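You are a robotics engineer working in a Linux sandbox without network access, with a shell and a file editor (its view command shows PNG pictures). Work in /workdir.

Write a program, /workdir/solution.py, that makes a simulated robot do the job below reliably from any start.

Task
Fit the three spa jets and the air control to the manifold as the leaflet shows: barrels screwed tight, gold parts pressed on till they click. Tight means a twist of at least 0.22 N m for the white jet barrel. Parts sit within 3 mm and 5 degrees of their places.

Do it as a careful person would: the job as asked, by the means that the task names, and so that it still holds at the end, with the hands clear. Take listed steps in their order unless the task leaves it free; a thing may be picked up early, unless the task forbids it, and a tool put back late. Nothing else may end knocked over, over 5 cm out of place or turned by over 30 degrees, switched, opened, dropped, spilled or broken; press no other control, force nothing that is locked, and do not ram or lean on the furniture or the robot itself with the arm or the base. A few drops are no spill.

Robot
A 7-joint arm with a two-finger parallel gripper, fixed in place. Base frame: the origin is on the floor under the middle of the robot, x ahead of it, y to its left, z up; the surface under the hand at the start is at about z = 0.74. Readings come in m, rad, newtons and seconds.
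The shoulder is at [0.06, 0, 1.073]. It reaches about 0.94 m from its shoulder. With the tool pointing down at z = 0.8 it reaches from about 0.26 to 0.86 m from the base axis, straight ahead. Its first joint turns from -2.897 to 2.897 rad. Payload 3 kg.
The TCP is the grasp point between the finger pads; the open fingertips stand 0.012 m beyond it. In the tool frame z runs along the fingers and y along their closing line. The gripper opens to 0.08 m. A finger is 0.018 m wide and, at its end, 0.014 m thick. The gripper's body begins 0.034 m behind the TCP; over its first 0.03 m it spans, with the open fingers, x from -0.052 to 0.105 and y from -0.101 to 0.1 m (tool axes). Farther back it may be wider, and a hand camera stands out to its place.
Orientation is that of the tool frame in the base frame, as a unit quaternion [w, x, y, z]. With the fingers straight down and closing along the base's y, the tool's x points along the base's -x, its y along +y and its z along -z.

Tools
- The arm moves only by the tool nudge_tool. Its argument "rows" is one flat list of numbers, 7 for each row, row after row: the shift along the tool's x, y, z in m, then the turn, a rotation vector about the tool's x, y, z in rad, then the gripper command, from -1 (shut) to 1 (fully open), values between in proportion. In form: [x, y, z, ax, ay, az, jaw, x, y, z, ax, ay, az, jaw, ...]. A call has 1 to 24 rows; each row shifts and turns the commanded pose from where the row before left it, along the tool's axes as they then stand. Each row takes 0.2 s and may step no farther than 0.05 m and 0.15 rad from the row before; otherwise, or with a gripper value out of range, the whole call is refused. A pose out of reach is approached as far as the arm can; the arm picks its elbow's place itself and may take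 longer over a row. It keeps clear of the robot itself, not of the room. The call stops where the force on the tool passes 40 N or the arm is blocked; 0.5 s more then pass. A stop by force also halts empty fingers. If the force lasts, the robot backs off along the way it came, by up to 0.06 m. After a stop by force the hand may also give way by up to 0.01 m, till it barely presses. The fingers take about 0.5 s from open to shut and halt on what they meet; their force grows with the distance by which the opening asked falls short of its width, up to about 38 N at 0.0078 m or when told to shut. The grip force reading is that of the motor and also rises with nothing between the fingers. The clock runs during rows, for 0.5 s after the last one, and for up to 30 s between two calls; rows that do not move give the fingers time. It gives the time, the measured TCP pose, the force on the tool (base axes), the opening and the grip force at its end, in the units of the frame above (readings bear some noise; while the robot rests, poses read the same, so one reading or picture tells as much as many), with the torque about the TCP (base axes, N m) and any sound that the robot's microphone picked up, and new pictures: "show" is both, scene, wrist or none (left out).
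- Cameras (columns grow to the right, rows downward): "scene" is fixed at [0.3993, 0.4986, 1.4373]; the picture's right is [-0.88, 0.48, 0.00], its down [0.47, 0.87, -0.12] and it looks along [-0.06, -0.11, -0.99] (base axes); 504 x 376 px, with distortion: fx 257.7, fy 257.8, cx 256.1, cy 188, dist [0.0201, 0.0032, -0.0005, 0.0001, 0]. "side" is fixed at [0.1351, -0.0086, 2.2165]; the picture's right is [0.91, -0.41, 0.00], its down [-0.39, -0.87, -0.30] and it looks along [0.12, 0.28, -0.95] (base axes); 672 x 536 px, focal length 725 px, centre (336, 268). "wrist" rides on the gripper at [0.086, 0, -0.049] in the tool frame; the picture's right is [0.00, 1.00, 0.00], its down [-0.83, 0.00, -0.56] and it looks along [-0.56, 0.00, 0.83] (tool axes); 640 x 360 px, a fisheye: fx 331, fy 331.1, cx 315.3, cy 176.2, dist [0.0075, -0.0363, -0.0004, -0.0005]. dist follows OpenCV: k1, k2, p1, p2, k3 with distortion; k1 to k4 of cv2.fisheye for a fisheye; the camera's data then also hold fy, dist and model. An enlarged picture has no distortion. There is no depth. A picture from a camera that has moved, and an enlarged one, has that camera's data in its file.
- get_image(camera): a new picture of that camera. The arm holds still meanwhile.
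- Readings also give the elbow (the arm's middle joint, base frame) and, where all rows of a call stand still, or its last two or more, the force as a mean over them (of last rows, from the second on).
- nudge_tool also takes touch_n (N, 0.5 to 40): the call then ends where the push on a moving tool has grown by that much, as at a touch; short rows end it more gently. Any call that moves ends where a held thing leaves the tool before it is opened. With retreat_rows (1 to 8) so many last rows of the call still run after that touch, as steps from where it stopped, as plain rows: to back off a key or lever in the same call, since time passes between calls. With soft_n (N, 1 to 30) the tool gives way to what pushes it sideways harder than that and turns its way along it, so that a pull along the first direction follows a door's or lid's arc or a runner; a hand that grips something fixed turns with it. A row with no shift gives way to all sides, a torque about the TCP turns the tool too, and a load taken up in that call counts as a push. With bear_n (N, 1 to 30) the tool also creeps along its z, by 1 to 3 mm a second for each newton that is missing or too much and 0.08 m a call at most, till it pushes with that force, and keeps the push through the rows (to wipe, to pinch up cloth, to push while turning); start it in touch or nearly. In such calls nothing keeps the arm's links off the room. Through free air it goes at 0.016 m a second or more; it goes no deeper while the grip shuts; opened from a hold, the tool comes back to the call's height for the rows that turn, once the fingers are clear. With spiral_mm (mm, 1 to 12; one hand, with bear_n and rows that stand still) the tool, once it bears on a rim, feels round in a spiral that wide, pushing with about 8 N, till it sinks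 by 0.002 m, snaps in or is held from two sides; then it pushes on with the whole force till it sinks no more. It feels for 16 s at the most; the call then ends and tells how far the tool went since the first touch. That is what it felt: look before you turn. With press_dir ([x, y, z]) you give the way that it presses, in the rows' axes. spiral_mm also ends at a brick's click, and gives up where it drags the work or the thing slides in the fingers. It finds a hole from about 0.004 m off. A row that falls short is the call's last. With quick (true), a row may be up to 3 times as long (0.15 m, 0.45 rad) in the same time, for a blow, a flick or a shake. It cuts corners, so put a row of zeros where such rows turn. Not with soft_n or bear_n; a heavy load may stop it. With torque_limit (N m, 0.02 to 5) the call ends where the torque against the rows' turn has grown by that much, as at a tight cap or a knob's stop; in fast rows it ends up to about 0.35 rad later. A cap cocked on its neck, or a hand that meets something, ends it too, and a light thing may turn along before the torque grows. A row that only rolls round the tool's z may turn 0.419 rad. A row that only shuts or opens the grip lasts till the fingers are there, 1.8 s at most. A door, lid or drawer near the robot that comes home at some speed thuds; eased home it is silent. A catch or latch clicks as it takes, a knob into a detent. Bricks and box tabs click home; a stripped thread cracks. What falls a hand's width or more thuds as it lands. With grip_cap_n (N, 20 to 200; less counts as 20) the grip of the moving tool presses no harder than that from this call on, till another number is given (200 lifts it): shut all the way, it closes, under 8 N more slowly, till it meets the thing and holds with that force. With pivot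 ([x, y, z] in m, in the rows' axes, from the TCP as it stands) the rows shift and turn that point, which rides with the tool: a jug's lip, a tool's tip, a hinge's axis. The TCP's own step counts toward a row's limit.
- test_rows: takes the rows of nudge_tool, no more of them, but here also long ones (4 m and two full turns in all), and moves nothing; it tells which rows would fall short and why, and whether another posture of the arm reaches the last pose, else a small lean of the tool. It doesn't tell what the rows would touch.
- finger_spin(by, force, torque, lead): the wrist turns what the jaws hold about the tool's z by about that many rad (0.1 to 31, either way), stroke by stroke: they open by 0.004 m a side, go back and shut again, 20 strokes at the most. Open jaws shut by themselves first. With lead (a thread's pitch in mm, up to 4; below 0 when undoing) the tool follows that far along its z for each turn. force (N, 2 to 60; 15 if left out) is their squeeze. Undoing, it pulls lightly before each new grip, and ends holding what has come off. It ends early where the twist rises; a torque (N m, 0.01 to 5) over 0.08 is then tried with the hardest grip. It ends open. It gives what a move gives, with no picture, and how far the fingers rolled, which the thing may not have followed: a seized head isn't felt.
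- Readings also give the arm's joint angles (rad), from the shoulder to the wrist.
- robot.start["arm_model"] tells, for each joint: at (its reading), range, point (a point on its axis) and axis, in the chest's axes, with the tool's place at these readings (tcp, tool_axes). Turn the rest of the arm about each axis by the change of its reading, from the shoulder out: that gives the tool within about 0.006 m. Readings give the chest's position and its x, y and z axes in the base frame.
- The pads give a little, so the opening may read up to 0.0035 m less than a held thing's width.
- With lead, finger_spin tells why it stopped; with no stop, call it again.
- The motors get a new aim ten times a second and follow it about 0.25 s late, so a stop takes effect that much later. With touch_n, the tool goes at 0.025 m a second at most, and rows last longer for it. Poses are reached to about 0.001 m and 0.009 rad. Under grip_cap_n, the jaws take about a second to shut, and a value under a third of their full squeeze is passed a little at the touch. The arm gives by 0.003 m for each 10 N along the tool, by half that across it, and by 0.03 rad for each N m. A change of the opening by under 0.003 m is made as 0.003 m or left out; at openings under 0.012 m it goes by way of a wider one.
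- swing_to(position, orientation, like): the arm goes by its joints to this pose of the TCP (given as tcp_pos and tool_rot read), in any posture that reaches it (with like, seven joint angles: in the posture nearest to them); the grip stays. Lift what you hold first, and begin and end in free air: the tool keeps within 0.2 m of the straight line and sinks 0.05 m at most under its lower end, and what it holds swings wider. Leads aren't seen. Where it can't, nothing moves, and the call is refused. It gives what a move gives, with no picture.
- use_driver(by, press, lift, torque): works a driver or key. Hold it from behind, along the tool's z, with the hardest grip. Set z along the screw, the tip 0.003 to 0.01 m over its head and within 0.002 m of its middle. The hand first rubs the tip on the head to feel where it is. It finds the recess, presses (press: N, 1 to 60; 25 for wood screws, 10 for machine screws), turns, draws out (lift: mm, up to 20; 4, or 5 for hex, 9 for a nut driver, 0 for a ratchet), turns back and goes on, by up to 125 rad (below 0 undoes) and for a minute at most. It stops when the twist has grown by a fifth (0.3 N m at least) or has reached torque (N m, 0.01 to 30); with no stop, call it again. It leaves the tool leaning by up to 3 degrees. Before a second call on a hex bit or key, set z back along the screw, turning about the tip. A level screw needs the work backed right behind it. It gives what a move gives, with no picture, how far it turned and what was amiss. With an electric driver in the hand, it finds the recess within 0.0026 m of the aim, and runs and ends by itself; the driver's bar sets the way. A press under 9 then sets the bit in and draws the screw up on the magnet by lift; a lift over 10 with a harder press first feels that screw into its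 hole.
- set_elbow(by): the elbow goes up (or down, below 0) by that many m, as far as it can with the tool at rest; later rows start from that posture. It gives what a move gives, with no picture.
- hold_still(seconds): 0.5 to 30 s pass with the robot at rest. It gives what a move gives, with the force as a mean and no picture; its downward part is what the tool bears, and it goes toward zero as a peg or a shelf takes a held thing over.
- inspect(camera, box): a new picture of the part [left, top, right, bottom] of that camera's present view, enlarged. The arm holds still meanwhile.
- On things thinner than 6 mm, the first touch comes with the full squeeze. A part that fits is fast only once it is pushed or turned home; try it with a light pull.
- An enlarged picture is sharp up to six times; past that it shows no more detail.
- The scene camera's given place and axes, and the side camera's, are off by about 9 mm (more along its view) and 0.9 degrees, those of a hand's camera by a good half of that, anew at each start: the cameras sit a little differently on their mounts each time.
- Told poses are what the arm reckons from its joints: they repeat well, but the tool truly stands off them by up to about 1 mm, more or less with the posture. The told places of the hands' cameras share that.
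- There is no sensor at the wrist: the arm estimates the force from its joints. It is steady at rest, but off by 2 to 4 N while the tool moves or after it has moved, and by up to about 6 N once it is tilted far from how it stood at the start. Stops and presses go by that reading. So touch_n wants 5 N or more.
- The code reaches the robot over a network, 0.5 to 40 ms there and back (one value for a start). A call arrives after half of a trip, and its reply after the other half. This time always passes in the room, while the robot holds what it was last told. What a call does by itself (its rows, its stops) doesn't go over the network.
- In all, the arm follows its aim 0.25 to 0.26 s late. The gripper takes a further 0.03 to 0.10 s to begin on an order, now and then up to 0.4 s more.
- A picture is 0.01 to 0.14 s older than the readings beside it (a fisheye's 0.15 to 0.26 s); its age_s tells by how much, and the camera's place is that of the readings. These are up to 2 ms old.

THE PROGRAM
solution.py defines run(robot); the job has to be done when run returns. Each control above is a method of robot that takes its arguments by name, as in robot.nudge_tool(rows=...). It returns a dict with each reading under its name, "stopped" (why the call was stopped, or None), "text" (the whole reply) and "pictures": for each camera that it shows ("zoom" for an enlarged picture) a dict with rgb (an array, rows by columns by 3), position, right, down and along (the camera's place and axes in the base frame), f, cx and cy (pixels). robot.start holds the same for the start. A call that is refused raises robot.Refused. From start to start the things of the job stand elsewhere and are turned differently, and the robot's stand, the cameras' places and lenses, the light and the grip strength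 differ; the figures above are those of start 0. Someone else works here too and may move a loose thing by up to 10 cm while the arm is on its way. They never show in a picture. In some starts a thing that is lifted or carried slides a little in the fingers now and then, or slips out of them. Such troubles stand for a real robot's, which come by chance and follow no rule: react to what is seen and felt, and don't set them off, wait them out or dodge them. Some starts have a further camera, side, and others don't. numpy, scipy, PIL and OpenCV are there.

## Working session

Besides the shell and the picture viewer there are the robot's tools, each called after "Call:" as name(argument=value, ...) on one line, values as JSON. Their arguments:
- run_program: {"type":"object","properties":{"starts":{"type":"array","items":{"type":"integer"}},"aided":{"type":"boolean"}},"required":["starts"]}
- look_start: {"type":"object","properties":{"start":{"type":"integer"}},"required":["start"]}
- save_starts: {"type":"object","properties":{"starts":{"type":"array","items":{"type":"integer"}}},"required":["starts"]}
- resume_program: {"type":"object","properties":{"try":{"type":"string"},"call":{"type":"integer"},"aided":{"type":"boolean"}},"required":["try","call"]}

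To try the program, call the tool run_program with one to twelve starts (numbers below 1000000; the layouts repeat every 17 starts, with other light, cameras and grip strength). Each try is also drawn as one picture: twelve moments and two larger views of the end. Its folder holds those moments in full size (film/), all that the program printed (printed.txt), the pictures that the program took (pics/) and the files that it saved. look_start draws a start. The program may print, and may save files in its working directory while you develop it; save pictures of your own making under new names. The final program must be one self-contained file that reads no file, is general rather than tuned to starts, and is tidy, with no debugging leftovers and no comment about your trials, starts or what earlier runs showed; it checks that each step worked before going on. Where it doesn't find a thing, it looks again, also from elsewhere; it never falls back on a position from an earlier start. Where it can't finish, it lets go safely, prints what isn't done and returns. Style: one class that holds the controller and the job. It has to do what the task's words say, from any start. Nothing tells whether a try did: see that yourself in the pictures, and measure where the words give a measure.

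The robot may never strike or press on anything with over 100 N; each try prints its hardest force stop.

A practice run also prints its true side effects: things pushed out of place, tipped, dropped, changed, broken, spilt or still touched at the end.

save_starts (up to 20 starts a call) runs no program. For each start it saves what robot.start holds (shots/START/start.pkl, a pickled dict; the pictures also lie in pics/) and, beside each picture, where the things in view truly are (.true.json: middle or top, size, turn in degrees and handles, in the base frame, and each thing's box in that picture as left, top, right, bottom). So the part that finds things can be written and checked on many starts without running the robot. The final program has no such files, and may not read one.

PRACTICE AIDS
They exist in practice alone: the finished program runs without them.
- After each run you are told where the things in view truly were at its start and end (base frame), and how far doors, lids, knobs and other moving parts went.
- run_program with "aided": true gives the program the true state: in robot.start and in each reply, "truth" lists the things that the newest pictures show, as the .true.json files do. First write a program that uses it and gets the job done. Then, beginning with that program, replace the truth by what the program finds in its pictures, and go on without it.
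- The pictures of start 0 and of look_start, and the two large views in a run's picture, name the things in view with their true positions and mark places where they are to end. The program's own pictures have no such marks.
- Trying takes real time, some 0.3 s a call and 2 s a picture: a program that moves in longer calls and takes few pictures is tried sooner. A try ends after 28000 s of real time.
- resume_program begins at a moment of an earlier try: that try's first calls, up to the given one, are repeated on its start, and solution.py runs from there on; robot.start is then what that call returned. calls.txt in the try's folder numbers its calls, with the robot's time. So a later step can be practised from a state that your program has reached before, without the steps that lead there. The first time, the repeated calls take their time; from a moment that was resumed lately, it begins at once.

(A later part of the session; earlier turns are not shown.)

```bash
cd /workdir; sed -n 480,1000p dev/sol.py
```

```text
    def scale(self, picture, point):
        """Pixels per metre at this point."""
        eye, axes = self.camera(picture)
        return picture.f / ((point - eye) @ axes[:, 2])

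    def in_view(self, picture, points, border=2):
        """Which points lie in the picture and clear of the fingers."""
        pixels = self.project(picture, points)
        inside = ((pixels > border) & (pixels < np.array(picture.rgb.shape[1::-1]) - border)).all(-1)
        return inside & ((picture.tcp is None) | (pixels[..., 1] < picture.centre[1] + VIEW_LIMIT * picture.f))

    @staticmethod
    def sample(image, pixels):
        pixels = pixels.astype(np.float32)
        return cv2.remap(image, pixels[..., 0], pixels[..., 1], cv2.INTER_LINEAR,
                         borderMode=cv2.BORDER_REPLICATE)

    @staticmethod
    def develop(shot, tcp=None):
        """A picture with its camera, its hues and its edge strengths by direction."""
        rgb = shot["rgb"].astype(np.float32)
        soft = cv2.GaussianBlur(np.sqrt(rgb + 8), (0, 0), 1.0)
        grain = max(0.06, 2 * np.median(np.linalg.norm(np.gradient(soft, axis=1), axis=2)))
        dy, dx = np.gradient(cv2.resize(soft, None, fx=0.5, fy=0.5, interpolation=cv2.INTER_AREA), axis=(0, 1))
        full = np.sqrt((dx ** 2 + dy ** 2).sum(2)) + 1e-6
        ridges = [np.minimum(full / (4 * grain), 1)
                  * (np.linalg.norm(dx * np.cos(a) + dy * np.sin(a), axis=2) / full) ** 8
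                  for a in np.arange(8) * np.pi / 8]
        red, green, blue = np.log(soft ** 2).transpose(2, 0, 1)
        axes = Rotation.from_matrix(np.array([shot["right"], shot["down"], shot["along"]]).T)
        return Record(rgb=rgb, soft=soft, grain=grain, ridges=np.array(ridges, np.float32),
                      hues=np.dstack([red - green, blue - green, green]), tcp=tcp,
                      eye=np.array(shot["position"]), axes=axes.as_matrix(), f=shot["f"],
                      centre=np.array([shot["cx"], shot["cy"]]))

    def shoot(self, point=None, half_size=None):
        """An enlarged wrist picture of what lies round a point, or of the whole view."""
        pixel, half = self.lens.centre - [0, 33], 240
        if point is not None:
            ray = self.unit((point - self.pose[:3]) @ self.rot @ self.lens.axes - self.mount[:3])
            pixel = self.lens.centre + self.lens.f * np.arccos(ray[2]) * self.unit(ray[:2])
            distance = np.linalg.norm((point - self.pose[:3]) @ self.rot @ self.lens.axes - self.mount[:3])
            half = self.lens.f * np.arctan2(half_size, distance)
        pixel = np.clip(pixel, 8, np.array(self.lens.size) - 8)
        half = np.minimum(half, np.minimum(pixel, self.lens.size - pixel))
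        reply = self.robot.inspect(camera="wrist", box=[int(v) for v in (*pixel - half, *pixel + half)])
        return self.develop(reply["pictures"]["zoom"], self.pose[:3].copy())

    def view_pose(self, point, yaw, pitch, rise, distance):
        """The pose from which the point shows so far above the camera's axis, at this distance."""
        axes = self.orient(yaw, pitch) @ self.lens.axes
        eye = point - distance * (axes @ [0, -np.sin(rise), np.cos(rise)])
        return np.r_[eye - axes @ self.mount[:3], yaw, pitch]

    def eye(self, pose):
        return pose[:3] + self.orient(*pose[3:]) @ self.lens.axes @ self.mount[:3]

    def screening(self, point, pose, blocks):
        """How much the blocks crowd the camera's sight of a point from this pose: 0 if not, 1 and more if they hide it."""
        blocks = blocks[self.gaps(point[None], blocks)[0] > 0]
        line = point + np.linspace(0, 1, 50)[:, None] * (self.eye(pose) - point)
        room = np.where(line[:, 2:] < blocks[:, 6], self.gaps(line, blocks), 1).min(initial=0.02)
        return 1 - room / 0.02 + 3 * (room <= 0)

    @staticmethod
    def cheapest(options, penalty):
        """Of options (cost, choice), the choice whose cost and penalty add up to the least."""
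        best, least = None, np.inf
        for cost, choice in sorted(options, key=lambda option: option[0]):
            if cost >= least:
                break
            total = cost + penalty(choice)
            if total < least:
                best, least = choice, total
        return best

    def go_look(self, point, yaw, pitch=0.0, distance=0.2, unlike=None):
        """Moves to a clear, steep view of the point, with the hand turned about as asked."""
        options = []
        for turn, tilt, rise, more in product(np.arange(-6, 7) * np.pi / 6, (pitch, 0, 0.3, 0.6, -0.3),
                                              (0.38, 0.2, 0.0, -0.12), (0, 0.05)):
            pose = self.view_pose(point, yaw + turn, tilt, rise, distance + more)
            if self.handy(pose):
                sight = self.unit(self.eye(pose) - point)
                cost = np.arccos(sight[2]) + 0.6 * abs(turn) + 1.5 * abs(tilt - pitch) + 2 * more
                if unlike is None or sight @ unlike < np.cos(0.45):
                    options.append((cost, pose))
        blocks = self.obstacles()

        def penalty(pose):
            roomy = self.clearance(pose, self.opening, blocks) > 0.025
            return 0.8 * self.screening(point, pose, blocks) if roomy else np.inf

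        pose = self.cheapest(options, penalty)
        if pose is None:
            raise Setback("there is no view of the place")
        self.travel(pose)

    # ---------------------------------------------------------------- matching shapes to edges

    def outline(self, shape, eye):
        """Points and tangents of the edges that show to an eye given in the part's own frame."""
        r, z = shape.section.T
        dr, dz = (np.roll(shape.section, -1, 0) - shape.section).T
        away, bearing = np.hypot(*eye[:2]) + 1e-6, np.arctan2(eye[1], eye[0])
        turn = np.linspace(0, 2 * np.pi, 90, endpoint=False)
        facing = dz[:, None] * (away * np.cos(turn - bearing) - r[:, None]) > (dr * (eye[2] - z))[:, None]
        before = np.roll(facing, 1, 0)
        i, j = np.nonzero(np.where(shape.crease[:, None], facing | before, facing != before) & (r[:, None] > 0))
        c, s = np.cos(turn[j]), np.sin(turn[j])
        points, tangents = [np.c_[r[i] * c, r[i] * s, z[i]]], [np.c_[-s, c, 0 * c]]
        for i in np.nonzero(dz > 0.5 * MM)[0]:
            grazing = (r[i] + dr[i] / dz[i] * (eye[2] - z[i])) / away
            if abs(grazing) < 1:
                count = int(np.hypot(dr[i], dz[i]) / MM) + 1
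                share = (np.arange(count)[:, None] + 0.5) / count
                for sign in (-1, 1):
                    outward = self.level(bearing + sign * np.arccos(grazing))
                    side = dr[i] * outward + dz[i] * UP
                    points.append(r[i] * outward + z[i] * UP + share * side)
                    tangents.append(np.tile(self.unit(side), (count, 1)))
        points, tangents = np.vstack(points), np.vstack(tangents)
        march = points[:, None] + self.unit(eye - points)[:, None] * np.arange(0.5, 60, 0.6)[:, None] * MM
        hidden = shape.solid[np.clip((march[..., 2] * 1e4 + 50.5).astype(int), 0, 699),
                             np.minimum((np.hypot(march[..., 0], march[..., 1]) * 1e4 + 0.5).astype(int), 399)]
        shown = ~hidden.any(1)
        return points[shown], tangents[shown]

    def edges(self, picture, shape, foot, axis):
        """A part's expected edges: their offsets from its foot, their pixels and their normals."""
        frame = self.frame(axis)
        points, tangents = self.outline(shape, frame @ (self.camera(picture)[0] - foot))
        points, tangents = points @ frame, tangents @ frame
        pixels = self.project(picture, foot + points)
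        along = self.unit(self.project(picture, foot + points + 1e-4 * tangents) - pixels)
        return points, pixels, along[:, ::-1] * [1, -1]

    def snap(self, picture, pixels, normals, reach):
        """The way along each normal to the nearest clear edge, and how much to trust it."""
        steps = np.arange(-reach - 1.5, reach + 1.6, 0.5)
        strip = self.sample(picture.soft, pixels[:, None] + normals[:, None] * steps[:, None])
        slope = np.linalg.norm(strip[:, 2:] - strip[:, :-2], axis=-1)
        left, mid, right, steps = slope[:, :-2], slope[:, 1:-1], slope[:, 2:], steps[2:-2]
        peaks = np.where((mid >= left) & (mid > right), np.sqrt(mid) * np.exp(-(steps / reach) ** 2), 0)
        best = np.arange(len(pixels)), peaks.argmax(1)
        left, mid, right = left[best], mid[best], right[best]
        way = steps[best[1]] + 0.25 * np.clip((left - right) / np.minimum(left - 2 * mid + right, -1e-9), -2, 2)
        usable = (peaks[best] > 0) & (pixels.min(1) > 3) & (pixels.max(1) < len(picture.soft) - 4)
        return way, np.clip(mid / picture.grain - 1, 0, 1) * usable

    @staticmethod
    def best_shift(picture, pixels, normals, reach):
        """The shift in pixels that lays these edges best onto the picture's, and its score."""
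        reach, size = int(reach / 2) + 1, picture.ridges.shape[1]
        ridges = np.pad(picture.ridges, ((0, 0), (2 * reach,) * 2, (2 * reach,) * 2))
        bins = np.round(np.arctan2(normals[:, 1], normals[:, 0]) / np.pi * 8).astype(int) % 8
        total = np.zeros((2 * reach + 1,) * 2, np.float32)
        for (u, v), direction in zip(np.round((pixels - 0.5) / 2).astype(int) + reach, bins):
            if min(u, v) >= 0 and max(u, v) < size + 2 * reach:
                total += ridges[direction, v:v + 2 * reach + 1, u:u + 2 * reach + 1]
        row, column = np.unravel_index(total.argmax(), total.shape)
        return 2.0 * (np.array([column, row]) - reach), total.max() / len(pixels)

    def refine(self, pictures, shape, foot, axis, slack, basis):
        """Moves a part onto the pictures' edges; slack is its play along and about the basis."""
        pivot = foot + axis * shape.height / 2
        spread = np.r_[slack, np.full(2 * len(pictures) - 2, 0.5 * MM)]
        scales = [self.scale(picture, pivot) for picture in pictures]

        def state(x):
            x = x * spread
            drifts = np.r_[0, 0, x[6:]].reshape(-1, 2) * np.array(scales)[:, None]
            return Rotation.from_rotvec(basis @ x[3:6]).as_matrix(), pivot + basis @ x[:3], drifts

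        def misses(x):
            turn, centre, drifts = state(x)
            return np.concatenate([
                ((self.project(picture, centre + points @ turn.T) + drift - goals) * normals).sum(1)
                / max(1.0, 0.3 * MM * scale)
                for picture, scale, drift, (points, goals, normals) in zip(pictures, scales, drifts, links)])

        x = np.zeros(len(spread))
        for reach in (1.4, 0.8, 0.5):
            turn, centre, drifts = state(x)
            now = centre + turn @ (foot - pivot)
            links, trust = [], []
            for picture, scale, drift in zip(pictures, scales, drifts):
                points, pixels, normals = self.edges(picture, shape, now, turn @ axis)
                way, weight = self.snap(picture, pixels + drift, normals, max(2.0, reach * MM * scale))
                links.append(((points + now - centre) @ turn, pixels + drift + normals * way[:, None], normals))
                trust.append(weight)
            trust = np.concatenate(trust)
            x = least_squares(lambda x: np.r_[x, 0.5 * trust * np.arcsinh(2 * misses(x))], x, max_nfev=6).x
        turn, centre, _ = state(x)
        return Record(shape=shape, foot=centre + turn @ (foot - pivot), axis=turn @ axis,
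                      support=np.mean(trust * (np.abs(misses(x)) < 1)))

    def match(self, pictures, guesses, search, slack, basis=np.eye(3), keep=1):
        """The best supported part among guesses (shape, foot, axis, normal of its plane of drift)."""
        ranked = []
        for shape, foot, axis, normal in guesses:
            centre = foot + axis * shape.height / 2
            planes, offsets, total = [0.01 * normal], [0.0], 0.0
            for picture in pictures:
                eye, axes = self.camera(picture)
                _, pixels, normals = self.edges(picture, shape, foot, axis)
                shift, score = self.best_shift(picture, pixels, normals, search * self.scale(picture, centre))
                ray = axes @ np.r_[(self.project(picture, centre) + shift - picture.centre) / picture.f, 1]
                across = self.frame(self.unit(ray))[:2]
                planes, offsets, total = planes + list(across), offsets + list(across @ (eye - centre)), total + score
            moved = np.linalg.lstsq(planes, offsets, rcond=None)[0]
            ranked.append((total - 30 * np.linalg.norm(planes @ moved - offsets), shape, foot + moved, axis))
        ranked.sort(key=lambda entry: -entry[0])
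        fits = [self.refine(pictures, *entry[1:], slack, basis) for entry in ranked[:keep]]
        return max(fits, key=lambda fit: fit.support)

    # ---------------------------------------------------------------- finding things

    def ground(self, middle, half, cell, height):
        """A square grid of points at this height, rows along y."""
        ticks = np.arange(-half, half, cell)
        return np.stack(np.broadcast_arrays(middle[0] + ticks[None], middle[1] + ticks[:, None], height), -1)

    def best_place(self, grid, layers, headings, rate):
        """The place and heading that rate best; rate reads the layers by offsets along and ahead."""
        cell, size = grid[0, 1, 0] - grid[0, 0, 0], len(grid)
        pad = int(0.25 / cell)
        layers = [np.pad(layer, pad, mode="edge") for layer in layers]
        best = -np.inf, None, None
        for heading in headings:
            def read(layer, alongs, aheads, heading=heading):
                offsets = [along * self.level(heading) + ahead * self.level(heading + np.pi / 2)
                           for along, ahead in product(alongs, aheads)]
                corners = np.round(np.array(offsets)[:, :2] / cell).astype(int) + pad
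                return np.array([layers[layer][j:j + size, i:i + size] for i, j in corners])
            rating = rate(read)
            place = np.unravel_index(rating.argmax(), rating.shape)
            if rating[place] > best[0]:
                best = rating[place], grid[place].copy(), heading
        return best

    def spot_manifold(self, picture):
        """Looks for the white plate with four darker ports in a row; tells how well it matched."""
        grid = self.ground((0.2, 0.0), 0.8, 4 * MM, self.table + PLATE_HEIGHT + 0.006)
        pale = self.sample(picture.rgb.min(2), self.project(picture, grid)) * self.in_view(picture, grid) + 5
        layers = [np.log(cv2.GaussianBlur(pale, (0, 0), 1)),
                  cv2.erode(np.log(cv2.GaussianBlur(pale, (0, 0), 2)), np.ones((3, 3)))]
        row = (np.arange(4) - 1.5) * PORT_PITCH

        def rate(read):
            plate = read(0, (-0.15, -PORT_PITCH, 0, PORT_PITCH, 0.15), (-0.025, 0.025))
            white = plate.mean(0)
            ports = np.minimum(white - read(1, row, [0]).max(0), 0.6)
< truncated lines 254-281 >
...fts, links, trust = state(x)[2], [], []
            for n, port in sightings:
                picture, foot = pictures[n], self.ports[port]
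                points, pixels, normals = self.edges(picture, shape, foot, UP)
                if reach is None:
                    shift = self.best_shift(picture, pixels, normals, 0.028 * self.scale(picture, foot))[0]
                    weight = np.full(len(pixels), 0.2)
                else:
                    way, weight = self.snap(picture, pixels + drifts[n], normals, reach)
                    shift = drifts[n] + normals * way[:, None]
                links.append((points, pixels + shift, normals))
                trust.append(weight)
            weights, sharp = 0.3 * np.concatenate(trust), 4.0 if reach is None else 0.7
            x = least_squares(lambda x: np.r_[(x[:6] - given) / 0.01, x[15:] / (0.3 * MM),
                                              weights * np.arcsinh(np.concatenate(misses(x)) / sharp)],
                              x, x_scale=MM, max_nfev=10).x
            self.mount, self.ports, _ = state(x)
        self.table = self.ports[0, 2] - PLATE_HEIGHT
        row = self.ports[3] - self.ports[0]
        self.heading = self.wrap(np.arctan2(row[1], row[0]), self.heading)
        support = np.median([np.mean(weight * (np.abs(miss) < 1)) for weight, miss in zip(trust, misses(x))])
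        spacing = np.linalg.norm(np.diff(self.ports, axis=0), axis=1)
        return support > 0.5 and np.ptp(spacing) < 2 * MM

    def hues_at(self, picture, alongs, aheads, height):
        points = np.array([[self.manifold_point(along, ahead, height) for along in alongs] for ahead in aheads])
        return self.sample(picture.hues, self.project(picture, points))[self.in_view(picture, points)]

    def learn_hues(self, picture):
        """Takes the hues of the bare table and of white from the manifold's surroundings."""
        beside = self.hues_at(picture, np.linspace(-0.25, 0.25, 50), (-0.11, -0.08, 0.08, 0.11), 0)
        plate = self.hues_at(picture, (-PORT_PITCH, 0, PORT_PITCH), np.linspace(-0.03, 0.03, 9), PLATE_HEIGHT)
        self.table_hue, self.white_hue = np.median(beside, 0), np.median(plate, 0)

    def labels_behind(self, picture):
        """Whether the ports' labels face away from the robot, which puts AIR at the other end."""
        alongs = np.add.outer((np.arange(4) - 1.5) * PORT_PITCH, np.linspace(-0.012, 0.012, 13)).ravel()
        ahead, behind = (self.hues_at(picture, alongs, side * np.linspace(0.032, 0.04, 5), PLATE_HEIGHT)[:, 2]
                         for side in (1, -1))
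        return behind.std() > 2 * ahead.std()

    def map_table(self, pictures):
        """Finds the table's outline and the foot of the leaflet; tells whether the leaflet showed."""
        grid = self.ground(self.manifold_point(0), 0.76, 4 * MM, self.table)
        bare = np.zeros(grid.shape[:2], np.float32)
        seen = np.zeros(grid.shape[:2], bool)
        for picture in pictures:
            hues = self.sample(cv2.GaussianBlur(picture.hues, (0, 0), 1), self.project(picture, grid))
            shown = self.in_view(picture, grid)
            bare[shown & (np.linalg.norm((hues - self.table_hue)[..., :2], axis=-1) < 0.085)] = 1
            seen |= shown
        solid = cv2.morphologyEx(bare.astype(np.uint8), cv2.MORPH_OPEN, np.ones((7, 7), np.uint8))
        _, labels, stats, _ = cv2.connectedComponentsWithStats(solid)
        top = grid[labels == 1 + stats[1:, cv2.CC_STAT_AREA].argmax()]
        self.table_edge = cv2.convexHull(top[:, :2].astype(np.float32))
        front = np.linspace(-0.2, 0.2, 15)

        def rate(read):
            edge = read(0, front, (0.005, 0.015)).mean(0) + read(1, front, (-0.005, -0.03)).mean(0)
            ends = (read(0, (-LEAFLET_HALF - 0.008, LEAFLET_HALF + 0.008), (-0.008, -0.016)).mean(0)
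                    + read(1, (-LEAFLET_HALF + 0.006, LEAFLET_HALF - 0.006), (-0.008, -0.016)).mean(0))
            return edge + 0.5 * ends - 2 + 0.5 * read(2, (-0.2, 0.2), (-0.12,)).min(0)

        inside = np.zeros(grid.shape[:2], np.float32)
        cv2.fillConvexPoly(inside, np.round((self.table_edge - grid[0, 0, :2]) / (4 * MM)).astype(np.int32), 1)
        layers = [cv2.GaussianBlur(layer, (0, 0), 0.8) for layer in (bare, seen * (1 - bare) * inside, inside)]
        rating, foot, heading = self.best_place(grid, layers, self.heading + np.radians(np.arange(-45, 46)), rate)
        if rating > 0.5:
            self.leaflet = foot, heading
        return rating > 0.5

    def inside_table(self, point):
        """How far inside the table's edge the point lies."""
        return cv2.pointPolygonTest(self.table_edge, (float(point[0]), float(point[1])), True)

    def shade(self, grid, eye, blocks, margin, lowest=None):
        """The cells of a level grid that these blocks, grown by the margin, hide from the eye."""
        mask = np.zeros(grid.shape[:2], np.uint8)
        cell, height = grid[0, 1, 0] - grid[0, 0, 0], grid[0, 0, 2]
        for x, y, heading, length, width, rounding, top in blocks:
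            corners = []
            for angle in (np.arange(12) + 0.5) * np.pi / 6:
                c, s = np.cos(angle), np.sin(angle)
                along, ahead = np.sign(c) * length + c * (rounding + margin), np.sign(s) * width + s * (rounding + margin)
                corner = [x, y, 0] + along * self.level(heading) + ahead * self.level(heading + np.pi / 2)
                for z in (self.table if lowest is None else lowest, min(top, eye[2] - 0.02)):
                    corners.append((eye + (corner - eye) * (eye[2] - height) / (eye[2] - z) - grid[0, 0])[:2] / cell)
            cv2.fillConvexPoly(mask, cv2.convexHull(np.round(corners).astype(np.int32)), 1)
        return mask > 0

    @staticmethod
    def disc(cells):
        return cv2.getStructuringElement(cv2.MORPH_ELLIPSE, (2 * int(cells) + 1,) * 2)

    def tints(self, hues):
        """Which of these hues are of which colour."""
        red, blue, light = np.moveaxis(hues - self.white_hue, -1, 0)
        return {"blue": (blue > 0.25) & (red < -0.15), "red": (red > 0.55) & (blue > -0.3),
                "gold": (blue < -0.5) & (red < -0.45 * blue), "black": light < -0.9}

    def blobs(self, picture):
        """Patches of the parts' colours, seen from above, and the cells that were seen well."""
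        eye, cell, plate = self.camera(picture)[0], 1.5 * MM, self.ports[0, 2]
        drop = eye[2] - self.table - 0.02
        grid = self.ground(eye, 1.1 * drop, cell, self.table + 0.02)
        blur = max(0.5, 0.4 * cell * picture.f / drop)
        hues = self.sample(cv2.GaussianBlur(picture.hues, (0, 0), blur), self.project(picture, grid))
        red, blue, light = (hues - self.white_hue).transpose(2, 0, 1)

        def grown(mask, by):
            return cv2.dilate(mask.astype(np.uint8), self.disc(by / cell)) > 0

        on_table = np.zeros(grid.shape[:2], np.uint8)
        edge = eye[:2] + (self.table_edge - eye[:2]) * drop / (drop + 0.02)
        cv2.fillConvexPoly(on_table, np.round((edge - grid[0, 0, :2]) / cell).astype(np.int32), 1)
        shown = self.in_view(picture, grid)
        usable = (shown & (on_table > 0) & ~self.shade(grid, eye, self.leaflet_blocks(), 0.008)
                  & ~self.shade(grid, eye, self.stack_blocks(), 0.005, plate))
        manifold = self.shade(grid, eye, self.manifold_blocks(), 0.005)
        clean = (*self.manifold_point(0, -0.006)[:2], self.heading, PLATE_HALF[0] - 0.008, 0.032, 0, plate)
        on_plate = self.shade(grid, eye, [clean], 0, plate)
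        masks = self.tints(hues)
        brown = (red > 0.12) & (blue < -0.12) & ~masks["red"] & ~grown(masks["gold"], 0.004)
        turn = np.arange(16) * np.pi / 8
        ring = [np.sort([np.roll(light, np.round(radius / cell * np.array([np.sin(a), np.cos(a)])).astype(int), (0, 1))
                         for a in turn], 0) for radius in (0.009, 0.019, 0.028)]
        darkness = np.minimum(ring[0][8], ring[2][8]) - ring[1][12]
        masks["black"] = grown((darkness > 0.3) & (ring[1][12] < -0.9), 0.006)
        taken = grown(masks["blue"] | masks["red"] | masks["gold"] | brown, 0.007) | grown(masks["black"], 0.024)
        contrast = cv2.morphologyEx(light, cv2.MORPH_GRADIENT, self.disc(2))
        foreign = np.linalg.norm((hues - self.table_hue)[..., :2], axis=-1) > 0.075
        masks["pale"] = foreign & (contrast > 0.3) & ~taken & (on_plate | ~manifold) & ~grown(on_table == 0, 0.008)
        masks["brown"] = brown
        whole = ~grown(~shown, 0.003)
        steep = np.linalg.norm(grid[..., :2] - eye[:2], axis=-1) < 0.9 * drop
        found = []
        for colour, mask in masks.items():
            mask = cv2.morphologyEx((mask & usable).astype(np.uint8), cv2.MORPH_CLOSE, self.disc(4))
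            for contour in cv2.findContours(mask, cv2.RETR_EXTERNAL, cv2.CHAIN_APPROX_NONE)[0]:
                (u, v), sides, angle = cv2.minAreaRect(contour)
                place = int(round(v)), int(round(u))
                if (cv2.contourArea(contour) * cell ** 2 > 50e-6 and steep[place]
                        and whole[contour[:, 0, 1], contour[:, 0, 0]].all()):
                    found.append(Record(colour=colour, point=grid[place], length=max(sides) * cell,
                                        breadth=min(sides) * cell, on_plate=on_plate[place],
                                        heading=np.radians(angle + 90 * (sides[0] < sides[1]))))
        clear = ~grown(~(usable & (on_plate | ~manifold)), 0.02) & ~grown(~shown, 0.045) & steep
        return found, grid, clear

    def find_again(self, thing, picture):
        """A known part as it shows in a new picture, near its place and in the same attitude."""
        return self.match([picture], [(thing.shape, thing.foot, thing.axis, UP)], 0.006, UPRIGHT)

    def note_things(self, picture):
        """Brings the list of loose parts, and the gasket strip's place, up to date with a picture."""
        blobs, grid, clear = self.blobs(picture)
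        eye, found = self.camera(picture)[0], []
        for blob in blobs:
            if blob.colour == "brown" and 0.2 < blob.length < 0.25 and blob.breadth < 0.085:
                self.strip = eye + (blob.point - eye) * (eye[2] - self.table - 0.008) / (eye[2] - blob.point[2]), blob.heading
        for blob in blobs:
            shapes = [self.shapes[kind] for kind in PARTS if PARTS[kind][0] == blob.colour]
            if not shapes or blob.length > 0.12:
                continue
            floor = self.ports[0, 2] if blob.on_plate else self.table
            if blob.colour == "black" and self.strip is not None:
                floor += PEG_HEIGHT * (np.linalg.norm((self.pegs() - blob.point)[:, :2], axis=1).min() < 0.025)
            guesses = []
            for shape in shapes:
                centre = eye + (blob.point - eye) * (eye[2] - floor - shape.height / 2) / (eye[2] - blob.point[2])
                guesses.append((shape, centre - UP * shape.height / 2, UP, UP))
            thing = self.match([picture], guesses, 0.018, UPRIGHT, keep=2)
            thing.sure = thing.support > SURE
            if not thing.sure:
                thing.shape, thing.foot = min(guesses, key=lambda guess: abs(2.1 * guess[0].radius - blob.length))[:2]
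            found.append(thing)
        kept = []
        for thing in self.things:
            centre = self.middle(thing)
            spot = eye + (centre - eye) * (eye[2] - grid[0, 0, 2]) / (eye[2] - centre[2])
            column, row = np.round((spot - grid[0, 0])[:2] / (1.5 * MM)).astype(int)
            twins = [new for new in found if np.linalg.norm((self.middle(new) - centre)[:2]) < 0.022]
            in_sight = min(row, column) >= 0 and max(row, column) < len(grid) and clear[row, column]
            if any(new.sure for new in twins):
                continue
            if thing.sure and (not in_sight or self.find_again(thing, picture).support > SURE):
                found = [new for new in found if all(new is not twin for twin in twins)]
                kept.append(thing)
            elif not twins and not in_sight:
                kept.append(thing)
        for thing in sorted(found, key=lambda new: -new.support):
            if all(np.linalg.norm((self.middle(thing) - self.middle(other))[:2])
                   > max(0.022, other.sure * (other.shape.radius + 0.007)) for other in kept):
                kept.append(thing)
        self.things = kept

    # ---------------------------------------------------------------- the survey

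    def overview(self, point, yaw):
        """A wide picture from high over a point of the table."""
        pose = self.within_reach(self.view_pose(np.r_[point[:2], self.table], yaw, 0.36, 0.237, 0.43))
        self.travel(pose)
        return self.shoot()

    def find_manifold(self):
        """Looks where the fixed cameras suggest, then all round; gives a picture of the manifold."""
        places = []
        for name, shot in self.robot.start["pictures"].items():
            if name != "wrist" and self.spot_manifold(self.develop(shot)) > 0.15:
                places.append((self.manifold_point(0.04), self.heading))
        for azimuth in (0.6, 0.0, -0.6, 1.2, -1.2, 0.3, -0.3, 0.9, -0.9):
            places.append((SHOULDER + 0.52 * self.level(azimuth), azimuth + np.pi / 2))
        for point, yaw in places:
            picture = self.overview(point, yaw)
            rating = self.spot_manifold(picture)
            if rating > 0.15 and np.linalg.norm((self.manifold_point(0.04) - point)[:2]) > 0.05:
                picture = self.overview(self.manifold_point(0.04), self.heading)
                rating = self.spot_manifold(picture)
            if rating > 0.5:
                return picture
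        raise Unfinished("the manifold wasn't found")

    def measure_ports(self, overview):
        """Calibrates the camera on the ports; each port ends placed as seen in the fitting posture."""
        views = [(along, 0, 0, 0.25, 0.15) for along in (np.arange(4) - 1.5) * PORT_PITCH]
        views += [(0.041, 0, -0.45, 0, 0.2), (0.041, -3.0, 0, 0.25, 0.15), (-0.041, -3.0, 0.55, 0.05, 0.19)]
        pictures = []
        for along, turn, pitch, rise, distance in views:
            point = self.manifold_point(along, 0, PLATE_HEIGHT + 0.013)
            for share in (1, 0.7, 0.4, 0):
                pose = self.view_pose(point, self.heading + turn, share * pitch, rise, distance)
                if len(pictures) < 4 or self.handy(pose) and self.clearance(pose, self.opening, self.obstacles()) > 0.03:
                    self.travel(pose)
                    pictures.append(self.shoot(point, 0.48 * distance))
                    break
        if not self.calibrate([overview] + pictures):
            raise Setback("the ports didn't show clearly")
        for port, picture in zip(self.ports, pictures):
            port[:2] = self.refine([picture], self.shapes["port"], port, UP, UPRIGHT, np.eye(3)).foot[:2]
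        return pictures[:4]
```

```bash
cd /workdir; sed -n 1000,1290p dev/sol.py
```

```text
    def survey(self):
        self.set_opening(0.0)
        for _ in range(3):
            try:
                pictures = [self.find_manifold()]
                pictures += [self.overview(self.manifold_point(along), self.heading) for along in (0.38, -0.3)]
                self.learn_hues(pictures[0])
                self.map_table(pictures)
                close_ups = self.measure_ports(pictures[0])
                break
            except (Setback, self.robot.Refused) as setback:
                print(f"Looking for the manifold again: {setback}.")
        else:
            raise Unfinished("the manifold's ports couldn't be measured")
        self.learn_hues(pictures[0])
        self.map_table(pictures)
        if self.labels_behind(close_ups[1]):
            self.ports = self.ports[::-1]
        for picture in pictures:
            self.note_things(picture)

    # ---------------------------------------------------------------- looking for parts

    def missing(self):
        return [step for step in STEPS if step not in self.fitted]

    def candidates(self, kind):
        colour = self.shapes[kind].colour
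        return [thing for thing in self.things
                if thing.shape.kind == kind or not thing.sure and thing.shape.colour == colour]

    def all_seen(self, kind):
        return len(self.candidates(kind)) >= sum(wanted == kind for wanted, _ in self.missing())

    def is_fitted(self, thing):
        """Whether what was seen is one of the parts already in place."""
        rise = (thing.shape.seat + thing.shape.height / 2) * UP
        return any(np.linalg.norm(self.ports[port] + rise - self.middle(thing)) < 0.008
                   for kind, port in self.fitted if kind == thing.shape.kind)

    def forget(self, thing):
        self.things = [other for other in self.things if other is not thing]

    def nearest_first(self, points):
        return sorted(points, key=lambda point: np.linalg.norm((point - self.focus)[:2]))

    def search(self, kind):
        """Looks the table over anew, then the manifold's sides and ports, till no such part is missed."""
        for place in self.nearest_first(self.manifold_point(along, ahead) for along, ahead in product(
                (0.04, -0.22, 0.3, -0.48, 0.56), (0, 0.14, -0.12))):
            if self.all_seen(kind):
                return
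            self.note_things(self.overview(place, self.heading))
        for place in self.nearest_first(self.manifold_point(along, ahead) for along, ahead in product(
                (-0.2, -0.07, 0.07, 0.2), (0.09, -0.09))):
            if self.candidates(kind):
                return
            self.go_look(place, self.heading)
            self.note_things(self.shoot())
        if not self.candidates(kind) and not any(self.look_on_stack(kind, port) for port in range(4)):
            raise Unfinished(f"no {kind} was found")

    def look_on_stack(self, kind, port):
        """Looks for a loose part perched on a port; tells whether there is one."""
        shape = self.shapes[kind]
        centre = self.ports[port] + UP * (self.stack_top(port) + shape.height / 4)
        self.go_look(centre, self.heading)
        thing = self.study(centre, [shape])[0]
        if thing.support < SURE or self.is_fitted(thing):
            return False
        self.things = [other for other in self.things
                       if np.linalg.norm(self.middle(other) - self.middle(thing)) > 0.02] + [thing]
        return True

    def find_astray(self, kind, port):
        """Looks for a part that slipped or didn't go home; tells whether it sits right on its port."""
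        self.focus, self.astray = self.astray, None
        self.upset.add(kind)
        ways = np.linalg.norm((self.ports - self.focus)[:, :2], axis=1)
        if ways[port] < 0.06 and self.shapes[kind].colour != "gold":
            seen = self.see_on_port(kind, port, -np.pi / 2, 0.07)
            if seen.support > SEATED and self.is_home(seen, port, self.play(kind)):
                return True
        over_plate = self.gaps(self.focus[None], np.array(self.manifold_blocks()[:1]))[0, 0] <= 0
        self.go_look(np.r_[self.focus[:2], self.table + PLATE_HEIGHT * over_plate], self.heading, distance=0.26)
        self.note_things(self.shoot())
        for near in np.argsort(ways)[:2]:
            if ways[near] < 0.08 and not self.all_seen(kind):
                self.look_on_stack(kind, near)
        return False

    def study(self, centre, shapes):
        """Works out from two views what lies round a point, and how; gives it and the last picture."""
        pictures = [self.shoot(centre, 0.055)]
        self.go_look(centre, self.pose[3], unlike=self.unit(self.eye(self.pose) - centre))
        pictures.append(self.shoot(centre, 0.055))
        fits = []
        for leaning in (False, True):
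            guesses = []
            for shape in shapes:
                for tilt in np.arange(0.2, 3.1, 0.3) if leaning else self.rest_tilts(shape):
                    for heading in np.arange(24 if 0.03 < tilt < 3.11 else 1) * np.pi / 12:
                        axis = np.cos(tilt) * UP + np.sin(tilt) * self.level(heading)
                        guesses.append((shape, centre - axis * shape.height / 2, axis, UP))
            fits.append(self.match(pictures, guesses, 0.025, LOOSE, keep=6))
            if fits[-1].support > 0.7:
                break
        thing = max(fits, key=lambda fit: fit.support)
        thing.sure = True
        if thing.shape.kind == "gasket" and thing.axis[2] < 0:
            thing.foot, thing.axis = thing.foot + thing.axis * thing.shape.height, -thing.axis
        if thing.axis[2] > 0.997:
            thing.foot, thing.axis = self.middle(thing) - UP * thing.shape.height / 2, UP
        return thing, pictures[1]

    def examine(self, thing):
        """Looks at a thing from close by; gives it as it stands now, with the picture that shows it."""
        kind, colour, centre = thing.shape.kind, thing.shape.colour, self.middle(thing)
        grasp = self.plan_grasp(thing, self.heading)
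        self.go_look(centre, *((self.heading, 0.0) if grasp is None else grasp.pose[3:]))
        picture = self.shoot()
        self.note_things(picture)
        alike = [other for other in self.things
                 if other.shape.colour == colour and np.linalg.norm((self.middle(other) - centre)[:2]) < 0.04]
        if not alike:
            self.note_things(self.overview(centre, self.heading))
            raise Setback(f"the {kind} is no longer where it was")
        found = min(alike, key=lambda other: np.linalg.norm(self.middle(other) - centre))
        if found is thing or not found.sure or found.shape.kind in self.upset:
            kinds = {wanted for wanted, _ in self.missing() if self.shapes[wanted].colour == colour}
            seen, picture = self.study(self.middle(found), [self.shapes[name] for name in sorted(kinds)])
            self.forget(found)
            if seen.support < 0.42 or self.is_fitted(seen):
                raise Setback(f"what looked like a loose {kind} isn't one")
            self.things.append(seen)
            found = seen
        return found, picture

    # ---------------------------------------------------------------- picking up and setting down

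    def on_peg(self, thing):
        return (thing.shape.kind == "gasket" and self.strip is not None
                and np.linalg.norm((self.pegs() - thing.foot) / [0.03, 0.03, 0.007], axis=1).min() < 1)

    def pegs(self):
        """Where the gaskets' feet lie on the strip."""
        middle, heading = self.strip
        return np.r_[middle[:2], self.table + PEG_HEIGHT] + np.outer((-1, 0, 1), PEG_PITCH * self.level(heading))

    @staticmethod
    def upright_pitch(axis):
        """The pitch that stands a held part upright, given its axis in the tool's frame."""
        return np.arctan2(axis[0], -axis[2])

    def grasp_pose(self, thing, yaw, pitch, by_wall):
        """The pose and the width at which the fingers take a thing: by its wall, along its axis or across."""
        shape, (_, across, along) = thing.shape, self.orient(yaw, pitch).T
        lean = np.arccos(np.clip(-along @ thing.axis, -1, 1))
        if by_wall:
            tip, width = thing.foot - WALL_OFFSET * across, WALL_WIDTH
        elif thing.axis[2] > 0.9:
            tip = thing.foot + thing.axis * (shape.grip - 0.012 + 0.009 * np.sin(lean))
            width = shape.width
        else:
            tip, width = thing.foot + thing.axis * shape.waist + 0.008 * along, 2 * shape.radius
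        floor = self.ports[0, 2] if self.middle(thing)[2] > self.ports[0, 2] else self.table
        return self.over(floor, np.r_[tip - 0.012 * along, yaw, pitch]), width

    def grasp_ways(self, thing, near):
        """The ways (yaw, pitch, by its wall) in which a thing might be taken."""
        round_about = near + np.arange(-36, 37) * np.pi / 18
        if thing.axis[2] > 0.995:
            ways = product(round_about, (0, 0.12, -0.12, 0.25, -0.25, 0.38, -0.38, 0.5, -0.5, 0.62, 0.74, 0.86), [False])
            if thing.shape.kind == "gasket" and not self.on_peg(thing):
                return [*ways, *product(round_about, [0.0], [True])]
            return ways
        across = np.arctan2(thing.axis[1], thing.axis[0]) + np.arange(-2, 3) * np.pi
        return product(round_about if thing.axis[2] < -0.995 else across, np.arange(-0.5, 1.01, 0.1), [False])

    def plan_grasp(self, thing, near):
        """The best clear grasp, with a yaw near the given one if nothing speaks against it."""
        top = thing.foot[2] + self.underside(thing.shape, -thing.axis)
        on_peg, options = self.on_peg(thing), []
        for yaw, pitch, by_wall in self.grasp_ways(thing, near):
            pose, width = self.grasp_pose(thing, yaw, pitch, by_wall)
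            rot = self.orient(yaw, pitch)
            above = pose - np.r_[rot[:, 2] * max(top + 0.03 - pose[2], 0.02) / -rot[2, 2], 0, 0]
            if self.reachable(pose) and self.reachable(above):
                needed = self.upright_pitch(thing.axis @ rot)
                left = abs(needed - np.clip(needed, *SETTING_PITCH))
                cost = 0.15 * abs(yaw - near) + 2 * abs(pitch) + 2.5 * min(abs(needed), 0.6) + 6 * left
                cost += abs(np.cos(yaw - self.strip[1])) if on_peg else -3 * by_wall
                if not self.handy(pose):
                    cost += 1 + 4 * abs(np.sin(yaw - self.azimuth(pose)) * pitch)
                for play in (0.016, 0.008):
                    grasp = Record(pose=pose, above=above, width=width, by_wall=by_wall,
                                   opening=min(width + play, 0.021 if by_wall else 0.08))
                    options.append((cost + 0.3 * (play < 0.01), grasp))
        blocks = self.obstacles(without=thing)
        blocks[self.gaps(thing.foot[None], blocks)[0] <= 0, 6] -= 0.003

        def penalty(grasp):
            room = min(self.clearance(pose, grasp.opening, blocks)
                       for pose in np.linspace(grasp.pose, grasp.above, 3))
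            return np.inf if room < 0.0025 else (
                100 * max(0.010 - room, 0) + 0.4 * self.screening(self.middle(thing), grasp.above, blocks))

        return self.cheapest(options, penalty)

    def pick(self, kind, port):
        """Takes a part of this kind so that it can be held upright over the port."""
        def reluctance(thing):
            snags = sum(np.linalg.norm(snag - self.middle(thing)) < 0.02 for snag in self.snags)
            return (np.linalg.norm((self.middle(thing) - self.focus)[:2]) + 0.5 * (thing.shape.kind != kind)
                    + 0.3 * max(snags - 1, 0))

        for _ in range(6):
            self.search(kind)
            thing, picture = self.examine(min(self.candidates(kind), key=reluctance))
            if thing.shape.kind == kind:
                self.snags.append(self.middle(thing))
                self.grasp(thing, picture)
                if self.fitting_yaw(port) is not None:
                    return
                self.set_down()
        raise Setback(f"no {kind} could be taken upright")

    def grasp(self, thing, picture):
        """Goes to just above a thing, makes sure of its place and takes it."""
        grasp = self.plan_grasp(thing, self.pose[3])
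        if grasp is None:
            raise Setback(f"the fingers have no room round the {thing.shape.kind}")
        self.opening = grasp.opening
        self.travel(grasp.above)
        close = self.shoot(self.middle(thing), 0.045)
        seen = self.find_again(thing, close)
        if seen.support > 0.35 and np.linalg.norm(seen.foot - thing.foot) < 0.004:
            thing.foot = self.refine([close, picture], thing.shape, seen.foot, thing.axis, STANDING, np.eye(3)).foot
        elif self.screening(self.middle(thing), self.pose, self.obstacles(without=thing)) < 1:
            raise Setback(f"the {thing.shape.kind} is no longer where it was")
        self.take(thing, grasp)

    def take(self, thing, grasp):
        """Goes down on a thing from just above it and shuts the fingers."""
        shape = thing.shape
        pose = self.grasp_pose(thing, *grasp.pose[3:], grasp.by_wall)[0]
        above = grasp.above + pose - grasp.pose
        self.move(above, pose, touch_n=12)
        if np.linalg.norm(self.pose[:3] - pose[:3]) > 0.002 or not self.move(pose, speed=0.02):
            self.move(above, speed=0.05)
            raise Setback(f"the fingers met something on their way to the {shape.kind}")
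        self.set_opening(WALL_GRIP * grasp.by_wall)
        squashed = shape.kind == "gasket" and not grasp.by_wall
        least = (GASKET_SQUASHED if squashed else grasp.width) - 0.005
        if not (self.gripping() and least < self.width < grasp.width + 0.0015):
            self.set_opening(grasp.opening)
            self.move(above, speed=0.05)
            self.upset.add(shape.kind)
            raise Setback(f"the fingers missed the {shape.kind}")
        self.forget(thing)
        foot = (thing.foot - self.pose[:3]) @ self.rot * [1, 0, 1] + [0, WALL_OFFSET * grasp.by_wall, 0]
        self.held = Record(shape=shape, foot=foot, axis=self.unit(thing.axis @ self.rot * [1, 0, 1]),
                           width=grasp.width, by_wall=grasp.by_wall, squashed=squashed)
        if self.on_peg(thing):
            self.peel(thing, pose)
        self.ease_out()

    def ease_out(self):
        """Draws the held part sideways, if the plate's edge overhangs it."""
        shape, centre = self.held.shape, self.pose[:3] + self.rot @ self.middle(self.held)
        sides = np.array([self.level(self.heading), self.level(self.heading + np.pi / 2)])
        place = sides @ (centre - self.manifold_point(0))
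        lean = np.linalg.norm((self.rot @ self.held.axis)[:2])
        lack = np.add(PLATE_HALF, shape.radius + lean * shape.height / 2 + 0.005) - np.abs(place)
        if centre[2] < self.ports[0, 2] and lack.min() > 0:
            side, lifted = lack.argmin(), self.raised(self.pose, 0.004)
            self.move(lifted, lifted + np.r_[np.copysign(lack[side], place[side]) * sides[side], 0, 0], touch_n=12)

    def peel(self, thing, pose):
        """Lifts a gasket with one side first, as it squashes in the grip and would pinch its peg."""
        middle, heading = self.strip
        inward = self.level(heading) * np.sign((middle - thing.foot) @ self.level(heading))
        up, tip = UP @ self.rot, 0.145 * np.cross(UP, inward) @ self.rot
        for steps in ([(4, 1), (6, 0), (6, 0), (0, -1)], [(0, 1), (2, 1), (4, 0), (0, -1), (0, -1)]):
            self.send([[*up * lift * MM, *tip * turn, -1] for lift, turn in steps] + self.still(3))
            self.aim = self.pose[:3], self.rot
            if self.width < GASKET_SQUASHED + 0.003:
                self.held.foot -= 0.005 * up
                return
        self.move(self.raised(pose, 0.003), touch_n=8, speed=0.012)
```

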